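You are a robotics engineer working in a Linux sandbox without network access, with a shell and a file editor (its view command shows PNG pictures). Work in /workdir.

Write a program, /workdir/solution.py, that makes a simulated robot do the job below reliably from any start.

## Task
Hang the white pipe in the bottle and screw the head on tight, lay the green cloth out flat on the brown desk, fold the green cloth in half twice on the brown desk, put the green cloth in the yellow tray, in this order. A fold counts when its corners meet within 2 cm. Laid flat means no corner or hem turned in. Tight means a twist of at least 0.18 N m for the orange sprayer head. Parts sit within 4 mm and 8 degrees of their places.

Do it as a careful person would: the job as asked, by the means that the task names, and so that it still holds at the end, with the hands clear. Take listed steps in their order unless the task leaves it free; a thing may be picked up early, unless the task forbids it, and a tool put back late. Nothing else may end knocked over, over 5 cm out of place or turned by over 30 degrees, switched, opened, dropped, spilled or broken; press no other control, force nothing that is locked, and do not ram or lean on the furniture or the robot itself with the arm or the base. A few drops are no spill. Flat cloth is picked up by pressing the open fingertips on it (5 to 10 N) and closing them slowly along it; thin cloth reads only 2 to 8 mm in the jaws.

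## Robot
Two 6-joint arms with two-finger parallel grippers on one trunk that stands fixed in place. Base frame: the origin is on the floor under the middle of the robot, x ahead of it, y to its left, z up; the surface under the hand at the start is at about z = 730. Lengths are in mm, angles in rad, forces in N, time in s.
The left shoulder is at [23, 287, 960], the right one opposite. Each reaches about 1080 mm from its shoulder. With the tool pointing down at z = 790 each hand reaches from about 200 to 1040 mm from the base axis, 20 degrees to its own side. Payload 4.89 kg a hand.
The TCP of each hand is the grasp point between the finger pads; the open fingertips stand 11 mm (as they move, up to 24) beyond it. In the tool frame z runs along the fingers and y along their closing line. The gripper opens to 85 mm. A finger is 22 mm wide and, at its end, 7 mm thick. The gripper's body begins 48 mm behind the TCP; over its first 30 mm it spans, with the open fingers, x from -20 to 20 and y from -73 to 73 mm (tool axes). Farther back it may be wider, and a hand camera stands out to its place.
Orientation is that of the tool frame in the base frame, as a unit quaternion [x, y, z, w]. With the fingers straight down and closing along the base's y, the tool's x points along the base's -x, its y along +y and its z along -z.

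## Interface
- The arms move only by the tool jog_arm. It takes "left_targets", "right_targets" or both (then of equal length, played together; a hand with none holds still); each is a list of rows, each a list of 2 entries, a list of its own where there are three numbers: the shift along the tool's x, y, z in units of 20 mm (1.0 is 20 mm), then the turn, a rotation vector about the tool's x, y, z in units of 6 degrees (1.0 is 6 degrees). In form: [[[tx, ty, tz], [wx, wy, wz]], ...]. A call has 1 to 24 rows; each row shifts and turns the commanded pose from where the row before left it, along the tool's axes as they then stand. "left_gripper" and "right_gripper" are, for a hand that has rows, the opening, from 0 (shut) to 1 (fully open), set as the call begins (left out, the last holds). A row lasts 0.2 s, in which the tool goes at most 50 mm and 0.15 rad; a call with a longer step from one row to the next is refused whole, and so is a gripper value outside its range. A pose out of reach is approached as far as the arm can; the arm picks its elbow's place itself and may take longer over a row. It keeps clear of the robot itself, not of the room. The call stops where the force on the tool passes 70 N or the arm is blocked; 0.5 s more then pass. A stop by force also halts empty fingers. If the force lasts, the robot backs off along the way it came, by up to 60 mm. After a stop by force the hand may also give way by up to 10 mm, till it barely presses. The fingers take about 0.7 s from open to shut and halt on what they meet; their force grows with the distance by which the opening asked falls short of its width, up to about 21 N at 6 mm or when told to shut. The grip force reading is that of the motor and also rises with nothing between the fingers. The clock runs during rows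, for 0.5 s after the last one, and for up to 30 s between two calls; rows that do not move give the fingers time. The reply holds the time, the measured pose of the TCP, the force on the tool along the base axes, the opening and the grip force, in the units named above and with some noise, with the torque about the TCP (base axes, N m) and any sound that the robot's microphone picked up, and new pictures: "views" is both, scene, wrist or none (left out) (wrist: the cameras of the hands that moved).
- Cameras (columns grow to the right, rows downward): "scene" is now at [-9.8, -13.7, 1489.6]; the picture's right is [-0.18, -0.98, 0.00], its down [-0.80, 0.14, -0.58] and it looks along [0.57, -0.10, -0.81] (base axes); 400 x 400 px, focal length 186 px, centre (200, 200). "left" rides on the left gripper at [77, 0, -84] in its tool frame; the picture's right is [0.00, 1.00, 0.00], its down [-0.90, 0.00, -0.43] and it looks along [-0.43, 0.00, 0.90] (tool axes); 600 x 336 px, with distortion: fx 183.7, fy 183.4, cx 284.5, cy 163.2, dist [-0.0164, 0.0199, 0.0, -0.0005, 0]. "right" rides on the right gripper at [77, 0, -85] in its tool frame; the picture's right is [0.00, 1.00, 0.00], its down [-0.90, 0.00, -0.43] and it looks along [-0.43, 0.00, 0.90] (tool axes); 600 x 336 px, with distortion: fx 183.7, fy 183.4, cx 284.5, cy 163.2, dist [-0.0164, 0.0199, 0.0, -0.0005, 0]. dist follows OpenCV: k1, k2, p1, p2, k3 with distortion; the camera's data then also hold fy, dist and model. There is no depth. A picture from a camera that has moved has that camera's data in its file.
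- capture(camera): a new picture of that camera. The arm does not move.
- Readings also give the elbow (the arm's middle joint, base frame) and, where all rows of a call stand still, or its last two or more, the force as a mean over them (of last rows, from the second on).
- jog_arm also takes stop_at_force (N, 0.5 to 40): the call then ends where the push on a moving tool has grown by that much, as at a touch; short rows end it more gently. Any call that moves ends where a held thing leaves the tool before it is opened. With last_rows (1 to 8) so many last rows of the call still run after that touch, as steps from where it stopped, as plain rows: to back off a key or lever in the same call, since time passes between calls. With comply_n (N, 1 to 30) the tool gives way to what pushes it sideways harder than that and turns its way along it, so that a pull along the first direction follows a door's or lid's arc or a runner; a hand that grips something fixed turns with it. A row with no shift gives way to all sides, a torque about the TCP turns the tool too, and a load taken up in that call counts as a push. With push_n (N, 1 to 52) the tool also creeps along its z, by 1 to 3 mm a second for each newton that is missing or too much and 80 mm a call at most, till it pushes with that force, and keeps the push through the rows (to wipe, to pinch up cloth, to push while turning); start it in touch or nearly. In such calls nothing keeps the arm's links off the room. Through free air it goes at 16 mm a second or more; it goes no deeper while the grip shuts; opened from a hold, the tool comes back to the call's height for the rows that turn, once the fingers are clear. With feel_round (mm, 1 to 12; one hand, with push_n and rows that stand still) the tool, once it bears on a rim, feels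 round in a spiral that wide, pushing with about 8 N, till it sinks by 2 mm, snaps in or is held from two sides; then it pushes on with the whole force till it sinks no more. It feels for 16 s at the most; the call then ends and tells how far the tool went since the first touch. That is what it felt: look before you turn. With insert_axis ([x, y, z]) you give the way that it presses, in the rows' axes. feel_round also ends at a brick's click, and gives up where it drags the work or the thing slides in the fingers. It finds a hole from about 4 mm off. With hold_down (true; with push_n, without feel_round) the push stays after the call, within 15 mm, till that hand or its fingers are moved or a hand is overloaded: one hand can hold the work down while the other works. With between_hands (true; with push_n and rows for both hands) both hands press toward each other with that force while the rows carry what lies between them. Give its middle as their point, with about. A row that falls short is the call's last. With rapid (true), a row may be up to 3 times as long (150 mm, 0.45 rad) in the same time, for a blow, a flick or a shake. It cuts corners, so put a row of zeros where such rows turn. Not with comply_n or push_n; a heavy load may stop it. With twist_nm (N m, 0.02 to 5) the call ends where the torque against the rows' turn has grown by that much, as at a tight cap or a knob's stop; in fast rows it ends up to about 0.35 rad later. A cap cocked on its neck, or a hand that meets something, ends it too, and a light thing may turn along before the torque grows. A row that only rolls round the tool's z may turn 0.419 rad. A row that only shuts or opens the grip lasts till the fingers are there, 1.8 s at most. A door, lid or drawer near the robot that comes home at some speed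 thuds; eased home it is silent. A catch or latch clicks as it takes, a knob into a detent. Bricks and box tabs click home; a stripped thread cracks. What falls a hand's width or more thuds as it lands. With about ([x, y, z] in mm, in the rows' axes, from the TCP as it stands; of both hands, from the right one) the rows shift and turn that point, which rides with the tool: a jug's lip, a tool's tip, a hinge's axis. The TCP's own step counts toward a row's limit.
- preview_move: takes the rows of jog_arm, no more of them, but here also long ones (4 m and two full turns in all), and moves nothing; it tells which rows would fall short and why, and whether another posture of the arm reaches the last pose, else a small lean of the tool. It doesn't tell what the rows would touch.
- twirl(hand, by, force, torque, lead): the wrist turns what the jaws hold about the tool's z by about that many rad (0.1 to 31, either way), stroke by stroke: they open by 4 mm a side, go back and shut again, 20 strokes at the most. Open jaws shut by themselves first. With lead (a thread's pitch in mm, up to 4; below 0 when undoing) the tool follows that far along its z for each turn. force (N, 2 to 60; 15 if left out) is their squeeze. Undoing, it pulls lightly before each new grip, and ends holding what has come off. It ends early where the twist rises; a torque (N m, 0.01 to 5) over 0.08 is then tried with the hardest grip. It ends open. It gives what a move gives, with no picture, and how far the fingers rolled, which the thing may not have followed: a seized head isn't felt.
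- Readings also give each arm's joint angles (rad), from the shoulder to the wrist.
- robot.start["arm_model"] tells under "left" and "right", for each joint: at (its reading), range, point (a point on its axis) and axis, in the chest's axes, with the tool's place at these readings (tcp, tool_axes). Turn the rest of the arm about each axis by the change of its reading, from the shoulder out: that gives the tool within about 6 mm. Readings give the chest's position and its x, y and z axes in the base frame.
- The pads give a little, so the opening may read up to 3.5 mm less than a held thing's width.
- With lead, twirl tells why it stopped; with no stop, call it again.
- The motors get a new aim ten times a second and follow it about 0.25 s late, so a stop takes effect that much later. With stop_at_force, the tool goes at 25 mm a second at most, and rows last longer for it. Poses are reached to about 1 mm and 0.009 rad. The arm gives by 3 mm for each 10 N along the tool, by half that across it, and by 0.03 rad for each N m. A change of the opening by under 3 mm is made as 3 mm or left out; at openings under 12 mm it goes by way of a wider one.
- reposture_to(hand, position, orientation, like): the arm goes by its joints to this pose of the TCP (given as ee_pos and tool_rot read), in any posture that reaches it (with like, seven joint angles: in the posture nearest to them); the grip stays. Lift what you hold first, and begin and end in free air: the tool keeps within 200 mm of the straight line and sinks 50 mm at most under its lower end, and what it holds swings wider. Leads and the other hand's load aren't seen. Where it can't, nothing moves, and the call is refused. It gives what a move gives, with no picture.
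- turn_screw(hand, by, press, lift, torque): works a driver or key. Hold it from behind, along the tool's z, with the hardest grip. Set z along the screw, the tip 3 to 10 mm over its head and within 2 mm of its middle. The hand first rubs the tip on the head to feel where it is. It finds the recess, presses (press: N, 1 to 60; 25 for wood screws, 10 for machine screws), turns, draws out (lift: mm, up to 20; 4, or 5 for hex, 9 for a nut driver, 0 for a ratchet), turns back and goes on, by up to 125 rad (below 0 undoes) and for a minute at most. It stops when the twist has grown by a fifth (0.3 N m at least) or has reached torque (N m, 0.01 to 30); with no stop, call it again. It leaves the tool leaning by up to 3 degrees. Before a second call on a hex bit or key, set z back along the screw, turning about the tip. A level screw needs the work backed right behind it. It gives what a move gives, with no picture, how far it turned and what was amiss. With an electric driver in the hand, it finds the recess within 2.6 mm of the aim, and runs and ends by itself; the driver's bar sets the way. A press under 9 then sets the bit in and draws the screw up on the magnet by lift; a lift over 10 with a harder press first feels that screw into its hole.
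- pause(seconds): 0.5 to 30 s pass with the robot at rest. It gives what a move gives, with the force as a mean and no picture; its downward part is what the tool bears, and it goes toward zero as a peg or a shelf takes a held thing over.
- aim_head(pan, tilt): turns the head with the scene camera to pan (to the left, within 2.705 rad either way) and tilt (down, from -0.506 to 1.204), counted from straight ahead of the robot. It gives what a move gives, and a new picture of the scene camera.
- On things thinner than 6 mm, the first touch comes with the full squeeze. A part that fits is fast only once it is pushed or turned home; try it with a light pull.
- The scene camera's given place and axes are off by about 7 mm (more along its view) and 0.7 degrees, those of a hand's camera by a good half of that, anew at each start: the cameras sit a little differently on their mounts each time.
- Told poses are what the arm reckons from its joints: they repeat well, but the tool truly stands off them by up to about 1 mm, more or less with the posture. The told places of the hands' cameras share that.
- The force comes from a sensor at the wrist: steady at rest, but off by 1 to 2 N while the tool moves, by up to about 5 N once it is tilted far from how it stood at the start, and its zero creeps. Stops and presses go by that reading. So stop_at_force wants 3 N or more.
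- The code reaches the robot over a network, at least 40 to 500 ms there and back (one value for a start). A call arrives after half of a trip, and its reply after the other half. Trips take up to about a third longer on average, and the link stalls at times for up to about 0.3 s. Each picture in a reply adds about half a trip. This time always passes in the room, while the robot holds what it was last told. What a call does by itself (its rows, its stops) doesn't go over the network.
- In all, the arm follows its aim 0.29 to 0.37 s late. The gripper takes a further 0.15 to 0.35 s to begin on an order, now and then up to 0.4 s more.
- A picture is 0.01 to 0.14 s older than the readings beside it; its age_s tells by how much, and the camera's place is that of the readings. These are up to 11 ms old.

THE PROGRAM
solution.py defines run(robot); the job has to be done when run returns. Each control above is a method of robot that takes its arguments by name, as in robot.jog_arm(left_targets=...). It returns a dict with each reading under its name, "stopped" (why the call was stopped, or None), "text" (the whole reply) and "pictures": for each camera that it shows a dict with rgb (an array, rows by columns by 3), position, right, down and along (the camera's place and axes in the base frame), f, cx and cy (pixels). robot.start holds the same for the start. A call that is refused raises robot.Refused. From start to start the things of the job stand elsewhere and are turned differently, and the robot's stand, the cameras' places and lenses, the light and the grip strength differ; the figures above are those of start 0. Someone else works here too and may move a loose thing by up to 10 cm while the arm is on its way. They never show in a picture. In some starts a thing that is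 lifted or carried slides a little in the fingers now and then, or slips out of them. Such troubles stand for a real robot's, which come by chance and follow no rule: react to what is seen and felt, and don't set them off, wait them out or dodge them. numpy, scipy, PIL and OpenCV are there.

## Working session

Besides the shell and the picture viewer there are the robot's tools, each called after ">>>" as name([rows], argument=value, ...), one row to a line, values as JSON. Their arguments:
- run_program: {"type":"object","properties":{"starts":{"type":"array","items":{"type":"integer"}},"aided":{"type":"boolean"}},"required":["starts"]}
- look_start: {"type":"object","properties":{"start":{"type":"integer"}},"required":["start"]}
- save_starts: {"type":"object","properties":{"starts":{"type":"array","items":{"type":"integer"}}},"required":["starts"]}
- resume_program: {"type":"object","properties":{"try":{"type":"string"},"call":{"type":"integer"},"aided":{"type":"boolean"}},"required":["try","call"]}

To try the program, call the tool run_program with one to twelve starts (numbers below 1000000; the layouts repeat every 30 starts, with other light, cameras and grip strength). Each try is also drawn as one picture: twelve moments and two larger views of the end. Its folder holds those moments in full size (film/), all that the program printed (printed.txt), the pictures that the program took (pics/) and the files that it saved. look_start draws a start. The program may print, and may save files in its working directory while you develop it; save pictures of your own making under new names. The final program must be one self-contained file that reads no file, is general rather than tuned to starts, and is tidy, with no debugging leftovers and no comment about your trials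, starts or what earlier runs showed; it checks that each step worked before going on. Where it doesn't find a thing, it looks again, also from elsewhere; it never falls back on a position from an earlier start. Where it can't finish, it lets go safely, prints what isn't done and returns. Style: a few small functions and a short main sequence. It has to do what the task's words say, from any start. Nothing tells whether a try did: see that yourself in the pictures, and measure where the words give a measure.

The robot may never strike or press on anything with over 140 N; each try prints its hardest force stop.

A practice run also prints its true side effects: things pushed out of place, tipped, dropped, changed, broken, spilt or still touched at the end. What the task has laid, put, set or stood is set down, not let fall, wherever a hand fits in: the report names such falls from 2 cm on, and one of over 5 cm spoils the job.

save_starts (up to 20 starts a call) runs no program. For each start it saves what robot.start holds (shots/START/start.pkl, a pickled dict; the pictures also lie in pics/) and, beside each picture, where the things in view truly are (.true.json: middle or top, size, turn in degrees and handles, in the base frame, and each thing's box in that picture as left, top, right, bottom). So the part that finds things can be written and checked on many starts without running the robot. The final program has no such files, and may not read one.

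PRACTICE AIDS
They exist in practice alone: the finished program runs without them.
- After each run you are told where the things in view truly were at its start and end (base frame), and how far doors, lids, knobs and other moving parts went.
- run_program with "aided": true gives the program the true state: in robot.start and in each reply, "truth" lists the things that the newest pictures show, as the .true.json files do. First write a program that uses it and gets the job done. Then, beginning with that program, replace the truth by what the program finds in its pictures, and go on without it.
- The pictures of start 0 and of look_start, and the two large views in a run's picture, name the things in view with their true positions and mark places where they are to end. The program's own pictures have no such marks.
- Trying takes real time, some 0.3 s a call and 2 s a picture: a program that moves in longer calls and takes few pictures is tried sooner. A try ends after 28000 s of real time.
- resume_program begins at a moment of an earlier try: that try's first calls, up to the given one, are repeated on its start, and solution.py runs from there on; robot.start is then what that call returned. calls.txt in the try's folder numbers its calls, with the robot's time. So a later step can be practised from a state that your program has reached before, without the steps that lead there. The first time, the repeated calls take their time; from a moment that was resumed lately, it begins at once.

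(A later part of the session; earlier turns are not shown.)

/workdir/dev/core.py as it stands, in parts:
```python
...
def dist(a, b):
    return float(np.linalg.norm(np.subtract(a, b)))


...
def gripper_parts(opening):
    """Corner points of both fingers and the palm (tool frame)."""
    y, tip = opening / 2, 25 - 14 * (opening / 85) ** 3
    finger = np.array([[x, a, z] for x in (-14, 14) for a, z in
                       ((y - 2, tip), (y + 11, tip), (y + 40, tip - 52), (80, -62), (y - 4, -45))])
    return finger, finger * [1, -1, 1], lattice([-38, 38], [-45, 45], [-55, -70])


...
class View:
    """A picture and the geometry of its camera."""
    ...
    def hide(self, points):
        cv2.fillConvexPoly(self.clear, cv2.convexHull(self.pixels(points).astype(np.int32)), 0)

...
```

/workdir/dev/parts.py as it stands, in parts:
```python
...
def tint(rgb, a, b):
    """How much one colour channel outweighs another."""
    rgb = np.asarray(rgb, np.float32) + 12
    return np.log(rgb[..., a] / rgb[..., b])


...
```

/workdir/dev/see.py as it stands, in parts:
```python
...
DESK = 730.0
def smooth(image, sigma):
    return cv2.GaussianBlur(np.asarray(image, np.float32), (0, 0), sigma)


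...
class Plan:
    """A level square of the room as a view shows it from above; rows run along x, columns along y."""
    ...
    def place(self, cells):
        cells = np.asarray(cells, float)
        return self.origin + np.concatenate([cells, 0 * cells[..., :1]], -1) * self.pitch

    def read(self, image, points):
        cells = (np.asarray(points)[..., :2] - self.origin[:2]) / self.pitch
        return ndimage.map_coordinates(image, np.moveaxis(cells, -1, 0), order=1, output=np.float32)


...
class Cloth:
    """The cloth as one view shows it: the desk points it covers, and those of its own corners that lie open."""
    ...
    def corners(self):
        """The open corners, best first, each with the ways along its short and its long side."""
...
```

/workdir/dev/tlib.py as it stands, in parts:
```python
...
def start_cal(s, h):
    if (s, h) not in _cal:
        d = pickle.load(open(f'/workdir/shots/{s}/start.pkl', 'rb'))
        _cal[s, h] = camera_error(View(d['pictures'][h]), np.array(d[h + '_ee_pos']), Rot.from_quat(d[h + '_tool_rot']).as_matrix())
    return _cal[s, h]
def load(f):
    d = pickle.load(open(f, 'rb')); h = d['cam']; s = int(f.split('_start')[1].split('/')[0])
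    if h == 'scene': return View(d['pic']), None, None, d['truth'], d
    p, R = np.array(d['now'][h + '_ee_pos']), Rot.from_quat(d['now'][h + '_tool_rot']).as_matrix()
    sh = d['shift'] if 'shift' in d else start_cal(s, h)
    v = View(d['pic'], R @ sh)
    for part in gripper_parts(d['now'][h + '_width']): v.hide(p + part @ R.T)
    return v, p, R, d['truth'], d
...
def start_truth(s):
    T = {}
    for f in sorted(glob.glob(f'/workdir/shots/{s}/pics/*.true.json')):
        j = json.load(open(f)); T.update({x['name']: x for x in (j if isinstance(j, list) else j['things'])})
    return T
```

View /workdir/tmp/m.png

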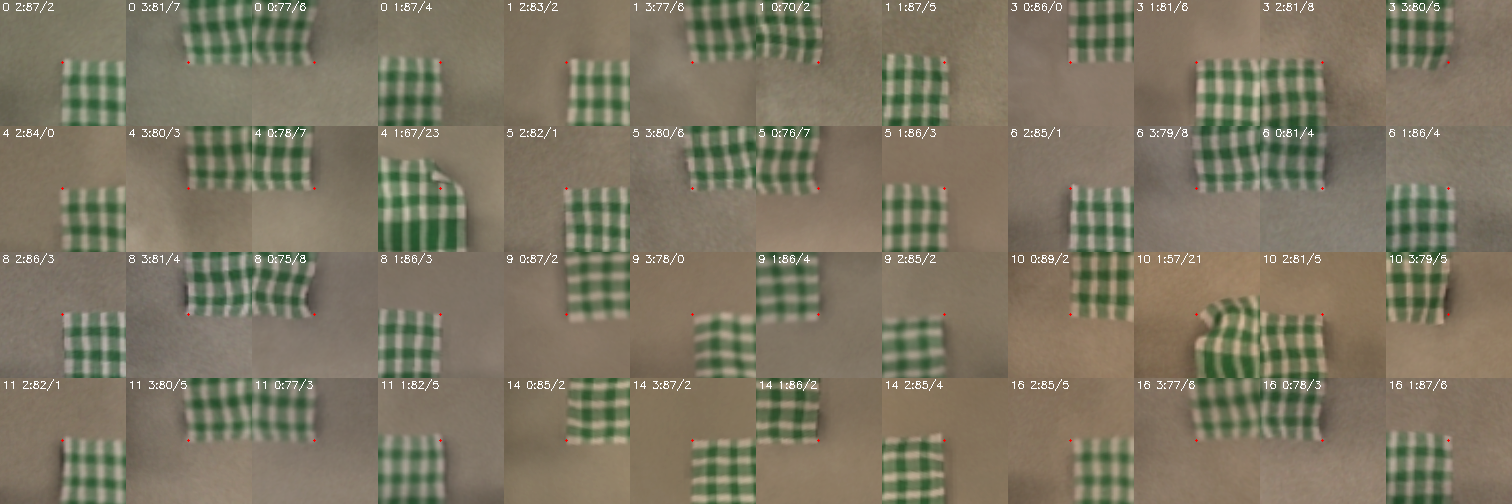

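```bash
cd /workdir/dev; cat > t_e2.py <<'E'
exec(open('/workdir/dev/tlib.py').read()); exec(open('/workdir/dev/parts.py').read())
def tipg(cl,c):
    pts=np.array([c.place+a*c.sides[0]+b*c.sides[1] for a in range(1,13,2) for b in range(1,13,2) if a+b<15])
    return cl.plan.read(cl.green,pts).mean()
for r in sorted(glob.glob('/workdir/runs/040_start*'),key=lambda r:int(r.split('start')[1])):
    out=[]
    for f in sorted(glob.glob(r+'/c*.pkl')):
        d=pickle.load(open(f,'rb'))
        if not d['who'].startswith('edge_middle'): continue
        v,p,R,T,d=load(f); K=np.array(T['green cloth']['own_corners'],float)
        cl=Cloth(v,p); cs=cl.corners()
        for i in sorted(np.argsort(np.linalg.norm(K[:,:2]-p[:2],axis=1))[:2]):
            c=min(cs,key=lambda c:dist(c.place[:2],K[i,:2])); e=K[i]-c.place
            out.append('%d:%d t%d g%d (%d,%d)'%(i,c.fit*100,100*tipg(cl,c),np.linalg.norm(cl.points-c.place,axis=1).min(),e@c.sides[0],e@c.sides[1]))
    print(r.split('start')[1],*out,sep=' | ')
def find_edge(view):
    plan = Plan(view, [520, 520], 200, DESK, 1.0)
    brown = smooth(tint(plan.rgb, 0, 2), 1.5)
    step = np.clip(brown[:, :-6] - brown[:, 6:], -0.3, 0.3) * (plan.seen[:, :-6] & plan.seen[:, 6:])
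    profile = step.mean(0)
    return plan.origin[1] + 3 + np.argmax(profile), profile.max(), np.sort(profile[abs(np.arange(len(profile))-np.argmax(profile))>15])[-1]
for s in range(30):
    d=pickle.load(open(f'/workdir/shots/{s}/start.pkl','rb')); R=Rot.from_quat(d['left_tool_rot']).as_matrix(); v=View(d['pictures']['left'],R@start_cal(s,'left'))
    for part in gripper_parts(85): v.hide(np.array(d['left_ee_pos'])+part@R.T)
    t=[x for k,x in start_truth(s)['brown desk'].items() if k in('top','centre')][0][1]+590
    y,a,b=find_edge(v); print('%d:%d(%.2f/%.2f)'%(s,y-t,a,b),end=' ')
E
python3 t_e2.py
```

```text
0 | 2:87 t6 g9 (2,0) | 3:81 t0 g13 (7,1) | 0:77 t5 g10 (5,-4) | 1:87 t7 g10 (4,0)
1 | 2:83 t4 g12 (2,-1) | 3:77 t-3 g13 (5,1) | 0:70 t7 g10 (0,2) | 1:87 t10 g9 (4,2)
3 | 0:86 t9 g9 (0,0) | 1:81 t10 g8 (5,-2) | 2:81 t2 g11 (8,-1) | 3:80 t0 g12 (5,0)
4 | 2:84 t11 g9 (0,0) | 3:80 t3 g11 (3,0) | 0:78 t5 g10 (5,-5) | 1:67 t8 g10 (23,2)
5 | 2:82 t8 g9 (1,0) | 3:80 t1 g13 (6,1) | 0:76 t6 g9 (7,-2) | 1:86 t6 g11 (2,1)
6 | 2:85 t7 g11 (1,0) | 3:79 t1 g11 (8,-1) | 0:81 t6 g10 (4,0) | 1:86 t9 g9 (3,3)
8 | 2:86 t10 g9 (2,-1) | 3:81 t4 g10 (4,0) | 0:75 t6 g9 (7,-5) | 1:86 t9 g9 (2,0)
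9 | 0:87 t7 g9 (1,2) | 3:78 t7 g10 (0,0) | 1:86 t5 g10 (3,2) | 2:85 t9 g12 (-1,1)
10 | 0:89 t9 g9 (2,-1) | 1:57 t6 g10 (16,-13) | 2:81 t3 g11 (5,-1) | 3:79 t0 g11 (5,-1)
11 | 2:82 t5 g11 (1,1) | 3:80 t3 g11 (5,0) | 0:77 t9 g9 (3,-1) | 1:82 t4 g11 (4,2)
14 | 0:85 t8 g9 (0,2) | 3:87 t6 g10 (2,0) | 1:86 t7 g9 (0,2) | 2:85 t9 g10 (0,4)
16 | 2:85 t11 g9 (3,-3) | 3:77 t-2 g12 (6,0) | 0:78 t6 g10 (2,-2) | 1:87 t8 g10 (6,1)
0:10(0.12/0.00) 1:12(0.13/0.00) 2:9(0.10/0.00) 3:8(0.14/0.00) 4:9(0.11/0.00) 5:9(0.11/0.00) 6:7(0.14/0.01) 7:8(0.13/0.00) 8:13(0.13/0.00) 9:4(0.13/0.00) 10:6(0.15/0.01) 11:10(0.14/0.00) 12:6(0.14/0.01) 13:9(0.13/0.00) 14:7(0.14/0.00) 15:9(0.14/0.01) 16:9(0.13/0.00) 17:7(0.11/0.00) 18:6(0.08/0.01) 19:8(0.13/0.00) 20:7(0.14/0.00) 21:6(0.12/0.00) 22:4(0.12/0.00) 23:9(0.12/0.01) 24:8(0.12/0.00) 25:10(0.11/0.00) 26:8(0.11/0.00) 27:13(0.13/0.00) 28:7(0.11/0.00) 29:6(0.13/0.01) 
```

```bash
cd /workdir/dev; ls; wc -l *.py; cat mk.sh; cat core.py
```

```text
arc.py
base.py
bottle.py
bottle_old.py
chain.py
cl.py
cloth.py
cloth_old.py
core.py
dbg.py
e1.py
e10.py
e11.py
e12.py
e13.py
e14.py
e15.py
e16.py
e17.py
e18.py
e19.py
e2.py
e20.py
e21.py
e22.py
e23.py
e24.py
e25.py
e26.py
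e27.py
e28.py
e29.py
e3.py
e30.py
e31.py
e32.py
e33.py
e34.py
e35.py
e36.py
e37.py
e38.py
e4.py
e5.py
e6.py
e7.py
e8.py
e9.py
ends.py
flat.py
fold.py
kin_test.py
last.sh
lg.sh
mix.py
mk.sh
mont.py
ortho.py
parts.py
pics.sh
pre.py
raw.py
rv.py
see.py
seq.py
sh.py
sheet.py
sq.sh
t_a.py
t_b.py
t_c.py
t_c2.py
t_cal.py
t_cal2.py
t_cal3.py
t_d.py
t_e.py
t_e2.py
t_f.py
t_first.py
t_flat.py
t_g.py
t_h.py
t_h2.py
t_hv.py
t_k.py
t_p.py
t_pil.py
t_r.py
t_s.py
t_u.py
t_v.py
tell.py
tlib.py
top.py
zc.py
    36 arc.py
    53 base.py
   296 bottle.py
   155 bottle_old.py
    33 chain.py
    38 cl.py
   120 cloth.py
    91 cloth_old.py
   224 core.py
    45 dbg.py
    24 e1.py
    23 e10.py
     7 e11.py
    24 e12.py
    16 e13.py
    15 e14.py
     9 e15.py
    20 e16.py
    17 e17.py
    49 e18.py
    46 e19.py
    25 e2.py
    33 e20.py
    10 e21.py
    72 e22.py
    88 e23.py
   119 e24.py
   129 e25.py
    88 e26.py
    51 e27.py
    74 e28.py
    74 e29.py
    27 e3.py
    78 e30.py
    78 e31.py
    39 e32.py
    25 e33.py
    12 e34.py
    27 e35.py
    29 e36.py
    36 e37.py
    27 e38.py
    27 e4.py
    69 e5.py
    33 e6.py
    22 e7.py
    11 e8.py
    22 e9.py
    10 ends.py
    80 flat.py
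    68 fold.py
    19 kin_test.py
    16 mix.py
    18 mont.py
    25 ortho.py
   112 parts.py
    16 pre.py
    13 raw.py
    10 rv.py
   164 see.py
    17 seq.py
    23 sh.py
    21 sheet.py
    23 t_a.py
    16 t_b.py
    15 t_c.py
    10 t_c2.py
    37 t_cal.py
    29 t_cal2.py
    41 t_cal3.py
    13 t_d.py
    17 t_e.py
    26 t_e2.py
     9 t_f.py
    18 t_first.py
    11 t_flat.py
     8 t_g.py
    11 t_h.py
    12 t_h2.py
     8 t_hv.py
    15 t_k.py
    18 t_p.py
    12 t_pil.py
     7 t_r.py
     6 t_s.py
     9 t_u.py
     9 t_v.py
     9 tell.py
    28 tlib.py
    14 top.py
    11 zc.py
  3720 total
#!/bin/bash
cd /workdir/dev; cat "$@" > ../solution.py; python3 -m py_compile ../solution.py
from collections import namedtuple
from itertools import combinations

import cv2
import numpy as np
from scipy import ndimage
from scipy.optimize import least_squares
from scipy.spatial.transform import Rotation as Rot

UP = np.array([0.0, 0.0, 1.0])
HANDS = ("left", "right")
SIDE = {"left": 1, "right": -1}
STILL = [[0, 0, 0], [0, 0, 0]]
CAMERA_AT = np.array([77.0, 0.0, -84.5])
CAMERA_PITCH = 0.444


class Trouble(Exception):
    """A step that could not be done."""


def unit(v):
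    v = np.asarray(v, float)
    return v / max(np.linalg.norm(v), 1e-9)


def dist(a, b):
    return float(np.linalg.norm(np.subtract(a, b)))


def way(angle):
    return np.array([np.cos(angle), np.sin(angle), 0.0])


def bearing(v):
    return float(np.arctan2(v[1], v[0]))


def normal(direction):
    return np.cross(UP, direction)


def wrap(angle):
    return (angle + np.pi) % (2 * np.pi) - np.pi


def at(p, z):
    return np.array([p[0], p[1], z], float)


def turn(rotvec):
    return Rot.from_rotvec(rotvec).as_matrix()


def tool_down(heading, lean=(0, 0, 0)):
    """Fingers down, camera side towards `heading`; the wrist then leans over by the level vector `lean` (rad)."""
    return turn(np.cross(UP, lean)) @ np.column_stack([way(heading), -way(heading + np.pi / 2), -UP])


def heading_and_lean(R):
    """The inverse of tool_down."""
    back = -R[:, 2]
    lean = unit(back * [1, 1, 0]) * np.arccos(np.clip(back[2], -1, 1))
    return bearing(turn(-np.cross(UP, lean)) @ R[:, 0]), lean


def posture(hand, p, R):
    """For a tool pose: the arm's stretch, its last two joint angles, and the wrist's and forearm's ends."""
    base = np.array([60.0, 420.0 * SIDE[hand], 960.0])
    wrist = p - 242 * R[:, 2]
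    w = wrist - base
    swing = bearing(w) + SIDE[hand] * np.arcsin(min(134 / np.hypot(w[0], w[1]), 1))
    across = way(swing + np.pi / 2)
    link = unit(np.cross(R[:, 2], across))
    forearm = wrist - 100 * link + 127 * SIDE[hand] * across
    roll = np.arctan2(np.cross(-link, R[:, 0]) @ R[:, 2], -link @ R[:, 0])
    return dist(forearm, base), np.arccos(np.clip(R[:, 2] @ across, -1, 1)), roll, wrist, forearm


def reachable(hand, p, R):
    stretch, bend, roll, _, _ = posture(hand, p, R)
    return 230 < stretch < 800 and 0.3 < bend < np.pi - 0.3 and abs(roll) < 2.9


def glide(hand, start, end, n):
    """n poses from start to end, rolling the way that keeps the wrist inside its range."""
    (p0, R0), (p1, R1) = start, end
    (h0, lean0), (h1, lean1) = heading_and_lean(R0), heading_and_lean(R1)
    roll = posture(hand, p0, R0)[2] - posture(hand, p1, R1)[2]
    h1 = h0 + roll + wrap(h1 - h0 - roll)
    return [(p0 + (p1 - p0) * s, tool_down(h0 + (h1 - h0) * s, lean0 + (lean1 - lean0) * s))
            for s in np.arange(1, n + 1) / n]


def to_rows(start, poses):
    rows = []
    for (p0, R0), (p1, R1) in zip([start] + poses, poses):
        rows.append([(R0.T @ (p1 - p0) / 20).tolist(),
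                     (Rot.from_matrix(R0.T @ R1).as_rotvec(degrees=True) / 6).tolist()])
    return rows


class Rig:
    """The robot with its newest readings, moved by poses in the base frame."""

    def __init__(self, robot):
        self.robot = robot
        self.now = robot.start
        self.camera_shift = {hand: np.zeros(3) for hand in HANDS}

    def pose(self, hand):
        return np.array(self.now[hand + "_ee_pos"]), Rot.from_quat(self.now[hand + "_tool_rot"]).as_matrix()

    def width(self, hand):
        return self.now[hand + "_width"]

    def force(self, hand):
        return np.array(self.now[hand + "_ft_force"])

    def jog(self, rows, grip=None, **options):
        """Plays {hand: rows}; tells whether they ran to their end."""
        for hand, mm in (grip or {}).items():
            options[hand + "_gripper"] = float(np.clip(mm / 85, 0, 1))
        for first in range(0, len(next(iter(rows.values()))), 24):
            targets = {hand + "_targets": r[first:first + 24] for hand, r in rows.items()}
            self.now = self.robot.jog_arm(**targets, **options)
            if self.now["stopped"]:
                return False
        return True

    def travel(self, routes, step=40, grip=None, **options):
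        """Moves the hands together through {hand: [(position, rotation or None), ...]}."""
        poses = {hand: [self.pose(hand)] for hand in routes}
        for goals in zip(*routes.values()):
            legs, n = {}, 1
            for hand, (p, R) in zip(routes, goals):
                start = poses[hand][-1]
                legs[hand] = start, (np.asarray(p, float), start[1] if R is None else R)
                probe = np.array(to_rows(start, glide(hand, *legs[hand], 12)))
                shift, spin = 12 * np.linalg.norm(probe, axis=2).max(axis=0)
                n = max(n, int(np.ceil(max(shift * 20 / step, spin / 1.35))))
            for hand in routes:
                poses[hand] += glide(hand, *legs[hand], n)
        return self.jog({hand: to_rows(p[0], p[1:]) for hand, p in poses.items()}, grip, **options)

    def go(self, hand, p, R=None, grip=None, **options):
        return self.travel({hand: [(p, R)]}, grip=None if grip is None else {hand: grip}, **options)

    def shift(self, hand, by, **options):
        return self.go(hand, self.pose(hand)[0] + by, **options)

    def settle(self, hand, p, R, grip=None):
        """Goes to a pose and takes out what is left of the error."""
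        self.go(hand, p, R, grip)
        self.go(hand, p, R)

    def grip(self, hand, mm, rows=1, **options):
        self.jog({hand: [STILL] * rows}, {hand: mm}, **options)
        return self.width(hand)

    def look(self, hand):
        p, R = self.pose(hand)
        view = View(self.robot.capture(camera=hand)["pictures"][hand], R @ self.camera_shift[hand])
        for part in gripper_parts(self.width(hand)):
            view.hide(p + part @ R.T)
        return view

    def look_from(self, hand, eye, heading, pitch=0.0, grip=None):
        self.go(hand, *camera_pose(eye, heading, pitch), grip=grip)
        return self.look(hand)


def gripper_parts(opening):
    """Corner points of both fingers and the palm (tool frame)."""
    y, tip = opening / 2, 25 - 14 * (opening / 85) ** 3
    finger = np.array([[x, a, z] for x in (-14, 14) for a, z in
                       ((y - 2, tip), (y + 11, tip), (y + 40, tip - 52), (80, -62), (y - 4, -45))])
    return finger, finger * [1, -1, 1], lattice([-38, 38], [-45, 45], [-55, -70])


def camera_pose(eye, heading, pitch=0.0):
    """The tool pose that puts its camera at `eye`, looking `pitch` away from straight down."""
    R = tool_down(heading, way(heading) * (pitch - CAMERA_PITCH))
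    return np.asarray(eye, float) - R @ CAMERA_AT, R


class View:
    """A picture and the geometry of its camera."""

    def __init__(self, picture, shift=0.0):
        self.rgb = np.asarray(picture["rgb"])
        self.eye = np.array(picture["position"], float) + shift
        self.axes = np.array([picture["right"], picture["down"], picture["along"]], float)
        f = picture["f"]
        self.K = np.array([[f, 0, picture["cx"]], [0, picture.get("fy", f), picture["cy"]], [0, 0, 1]])
        self.lens = np.array(picture.get("dist", np.zeros(5)), float)
        self.clear = np.ones(self.rgb.shape[:2], np.float32)

    def pixels(self, points):
        c = (np.asarray(points, float) - self.eye) @ self.axes.T
        depth = np.maximum(c[..., 2], 1e-3)
        x, y = c[..., 0] / depth, c[..., 1] / depth
        k1, k2, p1, p2, k3 = self.lens
        r2 = np.minimum(x * x + y * y, 5.0)
        gain = 1 + r2 * (k1 + r2 * (k2 + r2 * k3))
        x, y = x * gain + 2 * p1 * x * y + p2 * (r2 + 2 * x * x), y * gain + p1 * (r2 + 2 * y * y) + 2 * p2 * x * y
        return np.stack([self.K[0, 0] * x + self.K[0, 2], self.K[1, 1] * y + self.K[1, 2]], -1)

    def hide(self, points):
        cv2.fillConvexPoly(self.clear, cv2.convexHull(self.pixels(points).astype(np.int32)), 0)

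    def rays(self, pixels):
        xy = cv2.undistortPoints(np.asarray(pixels, float).reshape(-1, 1, 2), self.K, self.lens)[:, 0]
        return np.column_stack([xy, np.ones(len(xy))]) @ self.axes

    def on_plane(self, pixels, z):
        rays = self.rays(pixels)
        return self.eye + rays * ((z - self.eye[2]) / rays[:, 2])[:, None]

    def sample(self, points, image=None):
        uv = np.clip(self.pixels(points), -1e4, 1e4).astype(np.float32)
        return cv2.remap(self.rgb if image is None else image, uv[..., 0], uv[..., 1], cv2.INTER_LINEAR)
```

```bash
cd /workdir/dev; cat see.py; cat parts.py
```

```text
# ---- Seeing

DESK = 730.0


def smooth(image, sigma):
    return cv2.GaussianBlur(np.asarray(image, np.float32), (0, 0), sigma)


def disc(radius):
    return cv2.getStructuringElement(cv2.MORPH_ELLIPSE, (2 * radius + 1,) * 2)


def lattice(*axes):
    return np.stack(np.meshgrid(*axes, indexing="ij"), -1).reshape(-1, len(axes))


def climb(score, start, steps, rounds=4):
    """The parameters near `start` with the best score; `score` rates many rows of parameters at once."""
    best, steps = np.array(start, float), np.array(steps, float)
    for _ in range(rounds):
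        trials = best + lattice(*[np.arange(-3, 4)] * len(best)) * steps
        scores = score(trials)
        best, steps = trials[np.argmax(scores)], steps / 2.5
    return best, float(scores.max())


def finger_outline(margin):
    """Points along the edges of both open finger pads, `margin` outside them (tool frame)."""
    x, y, z = 11 + margin, 42.5 - margin, 7.5 + margin
    edges = [([x, 44, z], [x, 47.5, z]), ([9, y, z], [-9, y, z]), ([-x, y, 5], [-x, y, -19])]
    half = np.vstack([np.linspace(a, b, 10) for a, b in edges])
    return np.vstack([half, half * [1, -1, 1]])


def camera_error(view, p, R):
    """How far the camera sits off its told place (tool frame), from where the open fingers show."""
    light = np.log(smooth(view.rgb.mean(2), 0.6) + 8)

    def contrast(shifts, margin=0.7, cap=2.0):
        outer, inner = (view.sample(p + (finger_outline(m) - shifts[:, None]) @ R.T, light) for m in (margin, -margin))
        return np.minimum(outer - inner, cap).mean(1)

    trials = lattice(np.arange(-11, 12), np.arange(-11, 12), np.arange(-18, 19, 1.5))
    return climb(contrast, trials[np.argmax(contrast(trials, 1.2, 0.5))], [0.5, 0.5, 0.8])[0]


class Plan:
    """A level square of the room as a view shows it from above; rows run along x, columns along y."""

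    def __init__(self, view, centre, half, z, pitch):
        self.origin, self.pitch = at(centre, z) - [half, half, 0], pitch
        n = int(2 * half / pitch) + 1
        self.points = self.place(np.indices((n, n)).transpose(1, 2, 0))
        self.rgb = view.sample(self.points).astype(np.float32)
        self.seen = view.sample(self.points, view.clear) > 0.99

    def place(self, cells):
        cells = np.asarray(cells, float)
        return self.origin + np.concatenate([cells, 0 * cells[..., :1]], -1) * self.pitch

    def read(self, image, points):
        cells = (np.asarray(points)[..., :2] - self.origin[:2]) / self.pitch
        return ndimage.map_coordinates(image, np.moveaxis(cells, -1, 0), order=1, output=np.float32)


def placed(shape, poses):
    """The flat points of `shape` moved by each of the poses (x, y, angle)."""
    c, s = np.cos(poses[:, 2:3]), np.sin(poses[:, 2:3])
    u, v = np.transpose(shape)[:2]
    return np.stack([poses[:, :1] + c * u - s * v, poses[:, 1:2] + s * u + c * v], -1)


def likeness(samples, pattern):
    """The correlation of each row of samples with a pattern."""
    samples = samples - samples.mean(-1, keepdims=True)
    return samples @ unit(pattern - pattern.mean()) / (np.linalg.norm(samples, axis=-1) + 1e-6)


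Corner = namedtuple("Corner", "fit place sides")
Box = namedtuple("Box", "middle ahead left depth width")


class Cloth:
    """The cloth as one view shows it: the desk points it covers, and those of its own corners that lie open."""

    def __init__(self, view, around):
        self.plan = plan = Plan(view, around, 330, DESK + 2, 2.0)
        rgb = smooth(plan.rgb, 0.5) + 4
        green, blue = np.log(rgb[..., 1] / rgb[..., 0]), np.log(rgb[..., 2] / rgb[..., 0])
        plain = plan.seen & (green < np.median(green[plan.seen]))
        green, blue = green - np.median(green[plain]), blue - np.median(blue[plain])
        green = (green - 0.6 * np.maximum(smooth(blue, 1), 0)) * plan.seen
        strong = smooth(green, 1.5) > 0.15
        self.found = strong.sum() > 150
        if self.found:
            self.green = green / np.percentile(green[strong], 80)
            self.mask = self.outline()
            self.points = plan.place(np.argwhere(self.mask))
            self.middle = self.points.mean(0)
            self.hull = cv2.convexHull(self.points[:, :2].astype(np.float32))

    def outline(self):
        mask = cv2.morphologyEx((smooth(self.green, 0.7) > 0.3).astype(np.uint8), cv2.MORPH_CLOSE, disc(3))
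        labels, n = ndimage.label(mask)
        weight = ndimage.sum(self.green > 0.6, labels, np.arange(1, n + 1))
        near = np.unique(labels[ndimage.distance_transform_edt(labels != 1 + np.argmax(weight)) < 42])
        mask = np.isin(labels, [k for k in near if k and weight[k - 1] > 15]).astype(np.uint8)
        return cv2.morphologyEx(mask, cv2.MORPH_CLOSE, disc(36))

    def corner_fit(self, poses, mirror):
        """How well the plaid fits a corner at each pose, the angle being that of the short side."""
        inside = lattice(np.arange(2, 48, 3.0), np.arange(2, 50, 3.0))
        rim = np.array([p for a in range(-8, 45, 6) for b in (-5, -11) for p in ((a, b), (b, a))])
        u, v = inside.T
        plaid = 0.7 * np.cos(2 * np.pi * (u - 15.5) / 16.3) * (u > 6) - np.cos(2 * np.pi * (v - 1.5) / 13.5)
        cloth, desk = (self.plan.read(self.green, placed(s * [1, mirror], poses)) for s in (inside, rim))
        return likeness(cloth, plaid) - 2 * np.maximum(desk - 0.1, 0).mean(1)

    def corners(self):
        """The open corners, best first, each with the ways along its short and its long side."""
        found = []
        edge = max(cv2.findContours(self.mask, cv2.RETR_EXTERNAL, cv2.CHAIN_APPROX_NONE)[0], key=len)
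        for point in self.plan.place(cv2.approxPolyDP(edge, 4, True)[:, 0, ::-1]):
            near = self.points[np.linalg.norm(self.points - point, axis=1) < 35]
            if len(near) > 420:
                continue
            for mirror in (1, -1):
                angle = bearing(near.mean(0) - point) - mirror * np.pi / 4
                trials = [*point[:2], angle] + lattice(*[np.arange(-12, 13, 3)] * 2, np.arange(-0.5, 0.55, 0.125))
                start = trials[np.argmax(self.corner_fit(trials, mirror))]
                pose, fit = climb(lambda poses: self.corner_fit(poses, mirror), start, [0.8, 0.8, 0.03], 1)
                corner = Corner(fit, at(pose, DESK), (way(pose[2]), way(pose[2] + mirror * np.pi / 2)))
                if not self.surrounds(corner.place + 15 * corner.sides[0] - 25 * corner.sides[1]):
                    found.append(corner)
        found.sort(key=lambda corner: -corner.fit)
        return [c for k, c in enumerate(found) if c.fit > 0.3 and all(dist(c.place, b.place) > 35 for b in found[:k])]

    def surrounds(self, point):
        return cv2.pointPolygonTest(self.hull, (float(point[0]), float(point[1])), False) > 0

    def tip(self, direction):
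        """The outermost point of the cloth in a direction, and the way from there into the cloth."""
        reach = self.points @ direction
        tip = self.points[reach > reach.max() - 2].mean(0)
        return tip, unit(self.points[np.linalg.norm(self.points - tip, axis=1) < 45].mean(0) - tip)

    def box(self):
        """The smallest rectangle round the cloth."""
        centre, (depth, width), degrees = cv2.minAreaRect(self.hull)
        ahead = way(np.radians(degrees))
        if abs(ahead[0]) < abs(ahead[1]):
            ahead, depth, width = normal(ahead), width, depth
        ahead = ahead * np.sign(ahead[0])
        return Box(at(centre, DESK), ahead, normal(ahead), depth, width)

    def gaps(self):
        """How far the cloth stays from each corner of its box."""
        return [np.linalg.norm(self.points[:, :2] - p, axis=1).min() for p in cv2.boxPoints(cv2.minAreaRect(self.hull))]

    def area(self):
        return len(self.points) * self.plan.pitch ** 2


FLOOR, RIM, NECK = DESK + 4, DESK + 53, DESK + 154
TRAY = (270.0, 226.0)
Thing = namedtuple("Thing", "fit place heading")


def tint(rgb, a, b):
    """How much one colour channel outweighs another."""
    rgb = np.asarray(rgb, np.float32) + 12
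    return np.log(rgb[..., a] / rgb[..., b])


def biggest(mask):
    labels, _ = ndimage.label(mask)
    return labels == 1 + np.argmax(np.bincount(labels.ravel(), minlength=2)[1:])


def blobs(plan, image, size, count):
    """The places where an image is brightest against its surroundings."""
    image = smooth(image, size) - smooth(image, 3 * size)
    cells = np.argwhere((image == ndimage.maximum_filter(image, 7)) & plan.seen)
    return plan.place(cells[np.argsort(-image[tuple(cells.T)])[:count]])


def match(plan, image, seeds, edges, step):
    """Fits edges (u0, v0, u1, v1) and their mirror images, each brighter by `step` on its left, round one of the seeds."""
    ends = np.array(edges + [(u1, -v1, u0, -v0) for u0, v0, u1, v1 in edges], float).reshape(-1, 2, 2)
    points = np.vstack([np.linspace(a, b, 8) for a, b in ends])
    left = np.repeat([unit(b - a)[::-1] * [-1, 1] for a, b in ends], 8, 0)

    def contrasts(poses, gaps=(2.5, -5), cap=step):
        inner, outer = (plan.read(image, placed(points + gap * left, poses)) for gap in gaps)
        return np.clip((inner - outer) / cap, -1, 1).reshape(len(poses), len(ends), 8).mean(2)

    def fit(poses):
        each = contrasts(poses)
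        return (each.mean(1) + each.min(1)) / 2

    trials = [np.array([[*seed[:2], angle] for angle in np.arange(0, 2 * np.pi, 0.025)]) for seed in seeds]
    starts = np.array([poses[np.argmax(contrasts(poses).mean(1))] for poses in trials])
    starts = starts[np.argsort(-contrasts(starts).mean(1))[:8]]
    pose, best = max((climb(fit, start, [2, 2, 0.03], 2) for start in starts), key=lambda result: result[1])
    pose, _ = climb(lambda poses: contrasts(poses, (2, -2), 9 * step).mean(1), pose, [1, 1, 0.015], 3)
    return Thing(best, at(pose, DESK), pose[2])


def find_tray(view, around):
    """The tray's middle and the way along its longer side."""
    plan = Plan(view, around, 340, RIM, 2.0)
    yellow = ndimage.binary_closing(smooth(tint(plan.rgb, 0, 2), 0.7) * plan.seen > 0.8, disc(3))
    outline = plan.place(np.argwhere(biggest(yellow)))[:, :2].astype(np.float32)
    if len(outline) < 500:
        return Thing(0, at(around, DESK), 0)
    middle, sides, degrees = cv2.minAreaRect(outline)
    fit = 1 - dist(sorted(sides, reverse=True), TRAY) / 40
    return Thing(fit, at(middle, DESK), np.radians(degrees + 90 * (sides[1] > sides[0])))


def find_pipe(view, around):
    """The pipe's flange and the way from there to its short end."""
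    plan = Plan(view, around, 260, FLOOR + 10, 1.0)
    pale = smooth(tint(plan.rgb, 2, 0) + 0.5 * np.log(plan.rgb[..., 2] + 12), 0.8)
    edges = [(-135, -2.5, -80, -2.5), (-75, -2.5, -20, -2.5), (-7, -9, 2, -9), (6, -6, 12, -6), (15.5, -4, 15.5, 0)]
    return match(plan, pale, blobs(plan, pale, 5, 60), edges, 0.8)


def find_head(view, around):
    """The axis of the head's collar and the way its nozzle points."""
    plan = Plan(view, around, 230, FLOOR + 60, 1.0)
    r, g, b = np.moveaxis(smooth(plan.rgb, 0.7) + 10, -1, 0)
    red = np.clip((r - g - 0.48 * (r - b)) / r / 0.15, 0, 1)
    white = np.clip(1 - (g - b) / r / 0.5, 0, 1) * (1 - red) - red
    edges = [(-58, -9, -36, -9), (-32, -9, -12, -9), (-7, -4, -7, 0), (3, -6.5, -3, -6.5)]
    nozzle = match(plan, white, blobs(plan, red, 4, 10), edges, 0.5)
    return nozzle._replace(place=nozzle.place - 42 * way(nozzle.heading))


def find_bottle(view, around):
    """The bottle's axis, from the pale ring under its neck."""
    plan = Plan(view, around, 230, NECK - 30, 1.0)
    light = np.log(smooth(plan.rgb[..., 2], 0.7) + 12)
    grey = np.clip(1 - abs(smooth(tint(plan.rgb, 0, 2), 1)) / 0.5, 0, 1) * plan.seen
    circle = np.array([way(a)[:2] for a in np.arange(0, 2 * np.pi, np.pi / 16)])

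    def ring(places, inner=14.5, outer=19.5, cap=0.3):
        pale, dark, plain = (plan.read(image, places[:, None, :2] + r * circle) for image, r in ((light, inner), (light, outer), (grey, inner)))
        return np.minimum((pale - dark) / cap, np.minimum(3 * plain, 1)).mean(1)

    trials = plan.points[::2, ::2].reshape(-1, 3)
    start = trials[np.argmax(ring(trials))]
    place, _ = climb(lambda places: ring(places, 15.5, 18.5, 0.6), start[:2], [0.8, 0.8], 2)
    return Thing(ring(start[None])[0], at(place, DESK), 0)


def rough_place(view, strength):
    """The desk point in the middle of the largest patch where a colour is strong, as the scene camera shows it."""
    plan = Plan(view, [640, 0], 560, DESK + 30, 5.0)
    patch = biggest((smooth(strength(plan.rgb), 1) > 0) & plan.seen & (abs(plan.points[..., 0] - 640) < 380))
    return at(plan.points[patch].mean(0), DESK) if patch.any() else None


def pipe_direction(view, p, R, top, down):
    """The way that the held pipe points (tool frame), from a view of its side; None if it does not show."""
    pale = smooth(tint(view.rgb, 2, 0) + np.log(view.rgb[..., 2] + 12.0), 0.6)
    poses = lattice(np.arange(-7, 7.5), [0], np.arange(-0.5, 0.5, 0.008)) + [0, 0, np.arctan2(down[2], down[0])]
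    poses[:, :2] = top[::2] + poses[:, :1] * [down[2], -down[0]]
    tube, left, right = (view.sample(p + placed(lattice(np.arange(40, 150, 4), [v]), poses) @ R.T[::2], pale) for v in (0, 6, -6))
    ridge = np.clip(abs(2 * tube - left - right) - abs(left - right), 0, 0.3).mean(1)
    angle = poses[np.argmax(ridge), 2]
    log('! pd %d %.1f' % (ridge.max() * 100, np.degrees(wrap(angle - np.arctan2(down[2], down[0])))), ((poses[np.argmax(ridge), :2] - top[::2]) @ [down[2], -down[0]]).round())
    return np.array([np.cos(angle), 0, np.sin(angle)]) if ridge.max() > 0.12 else None
```

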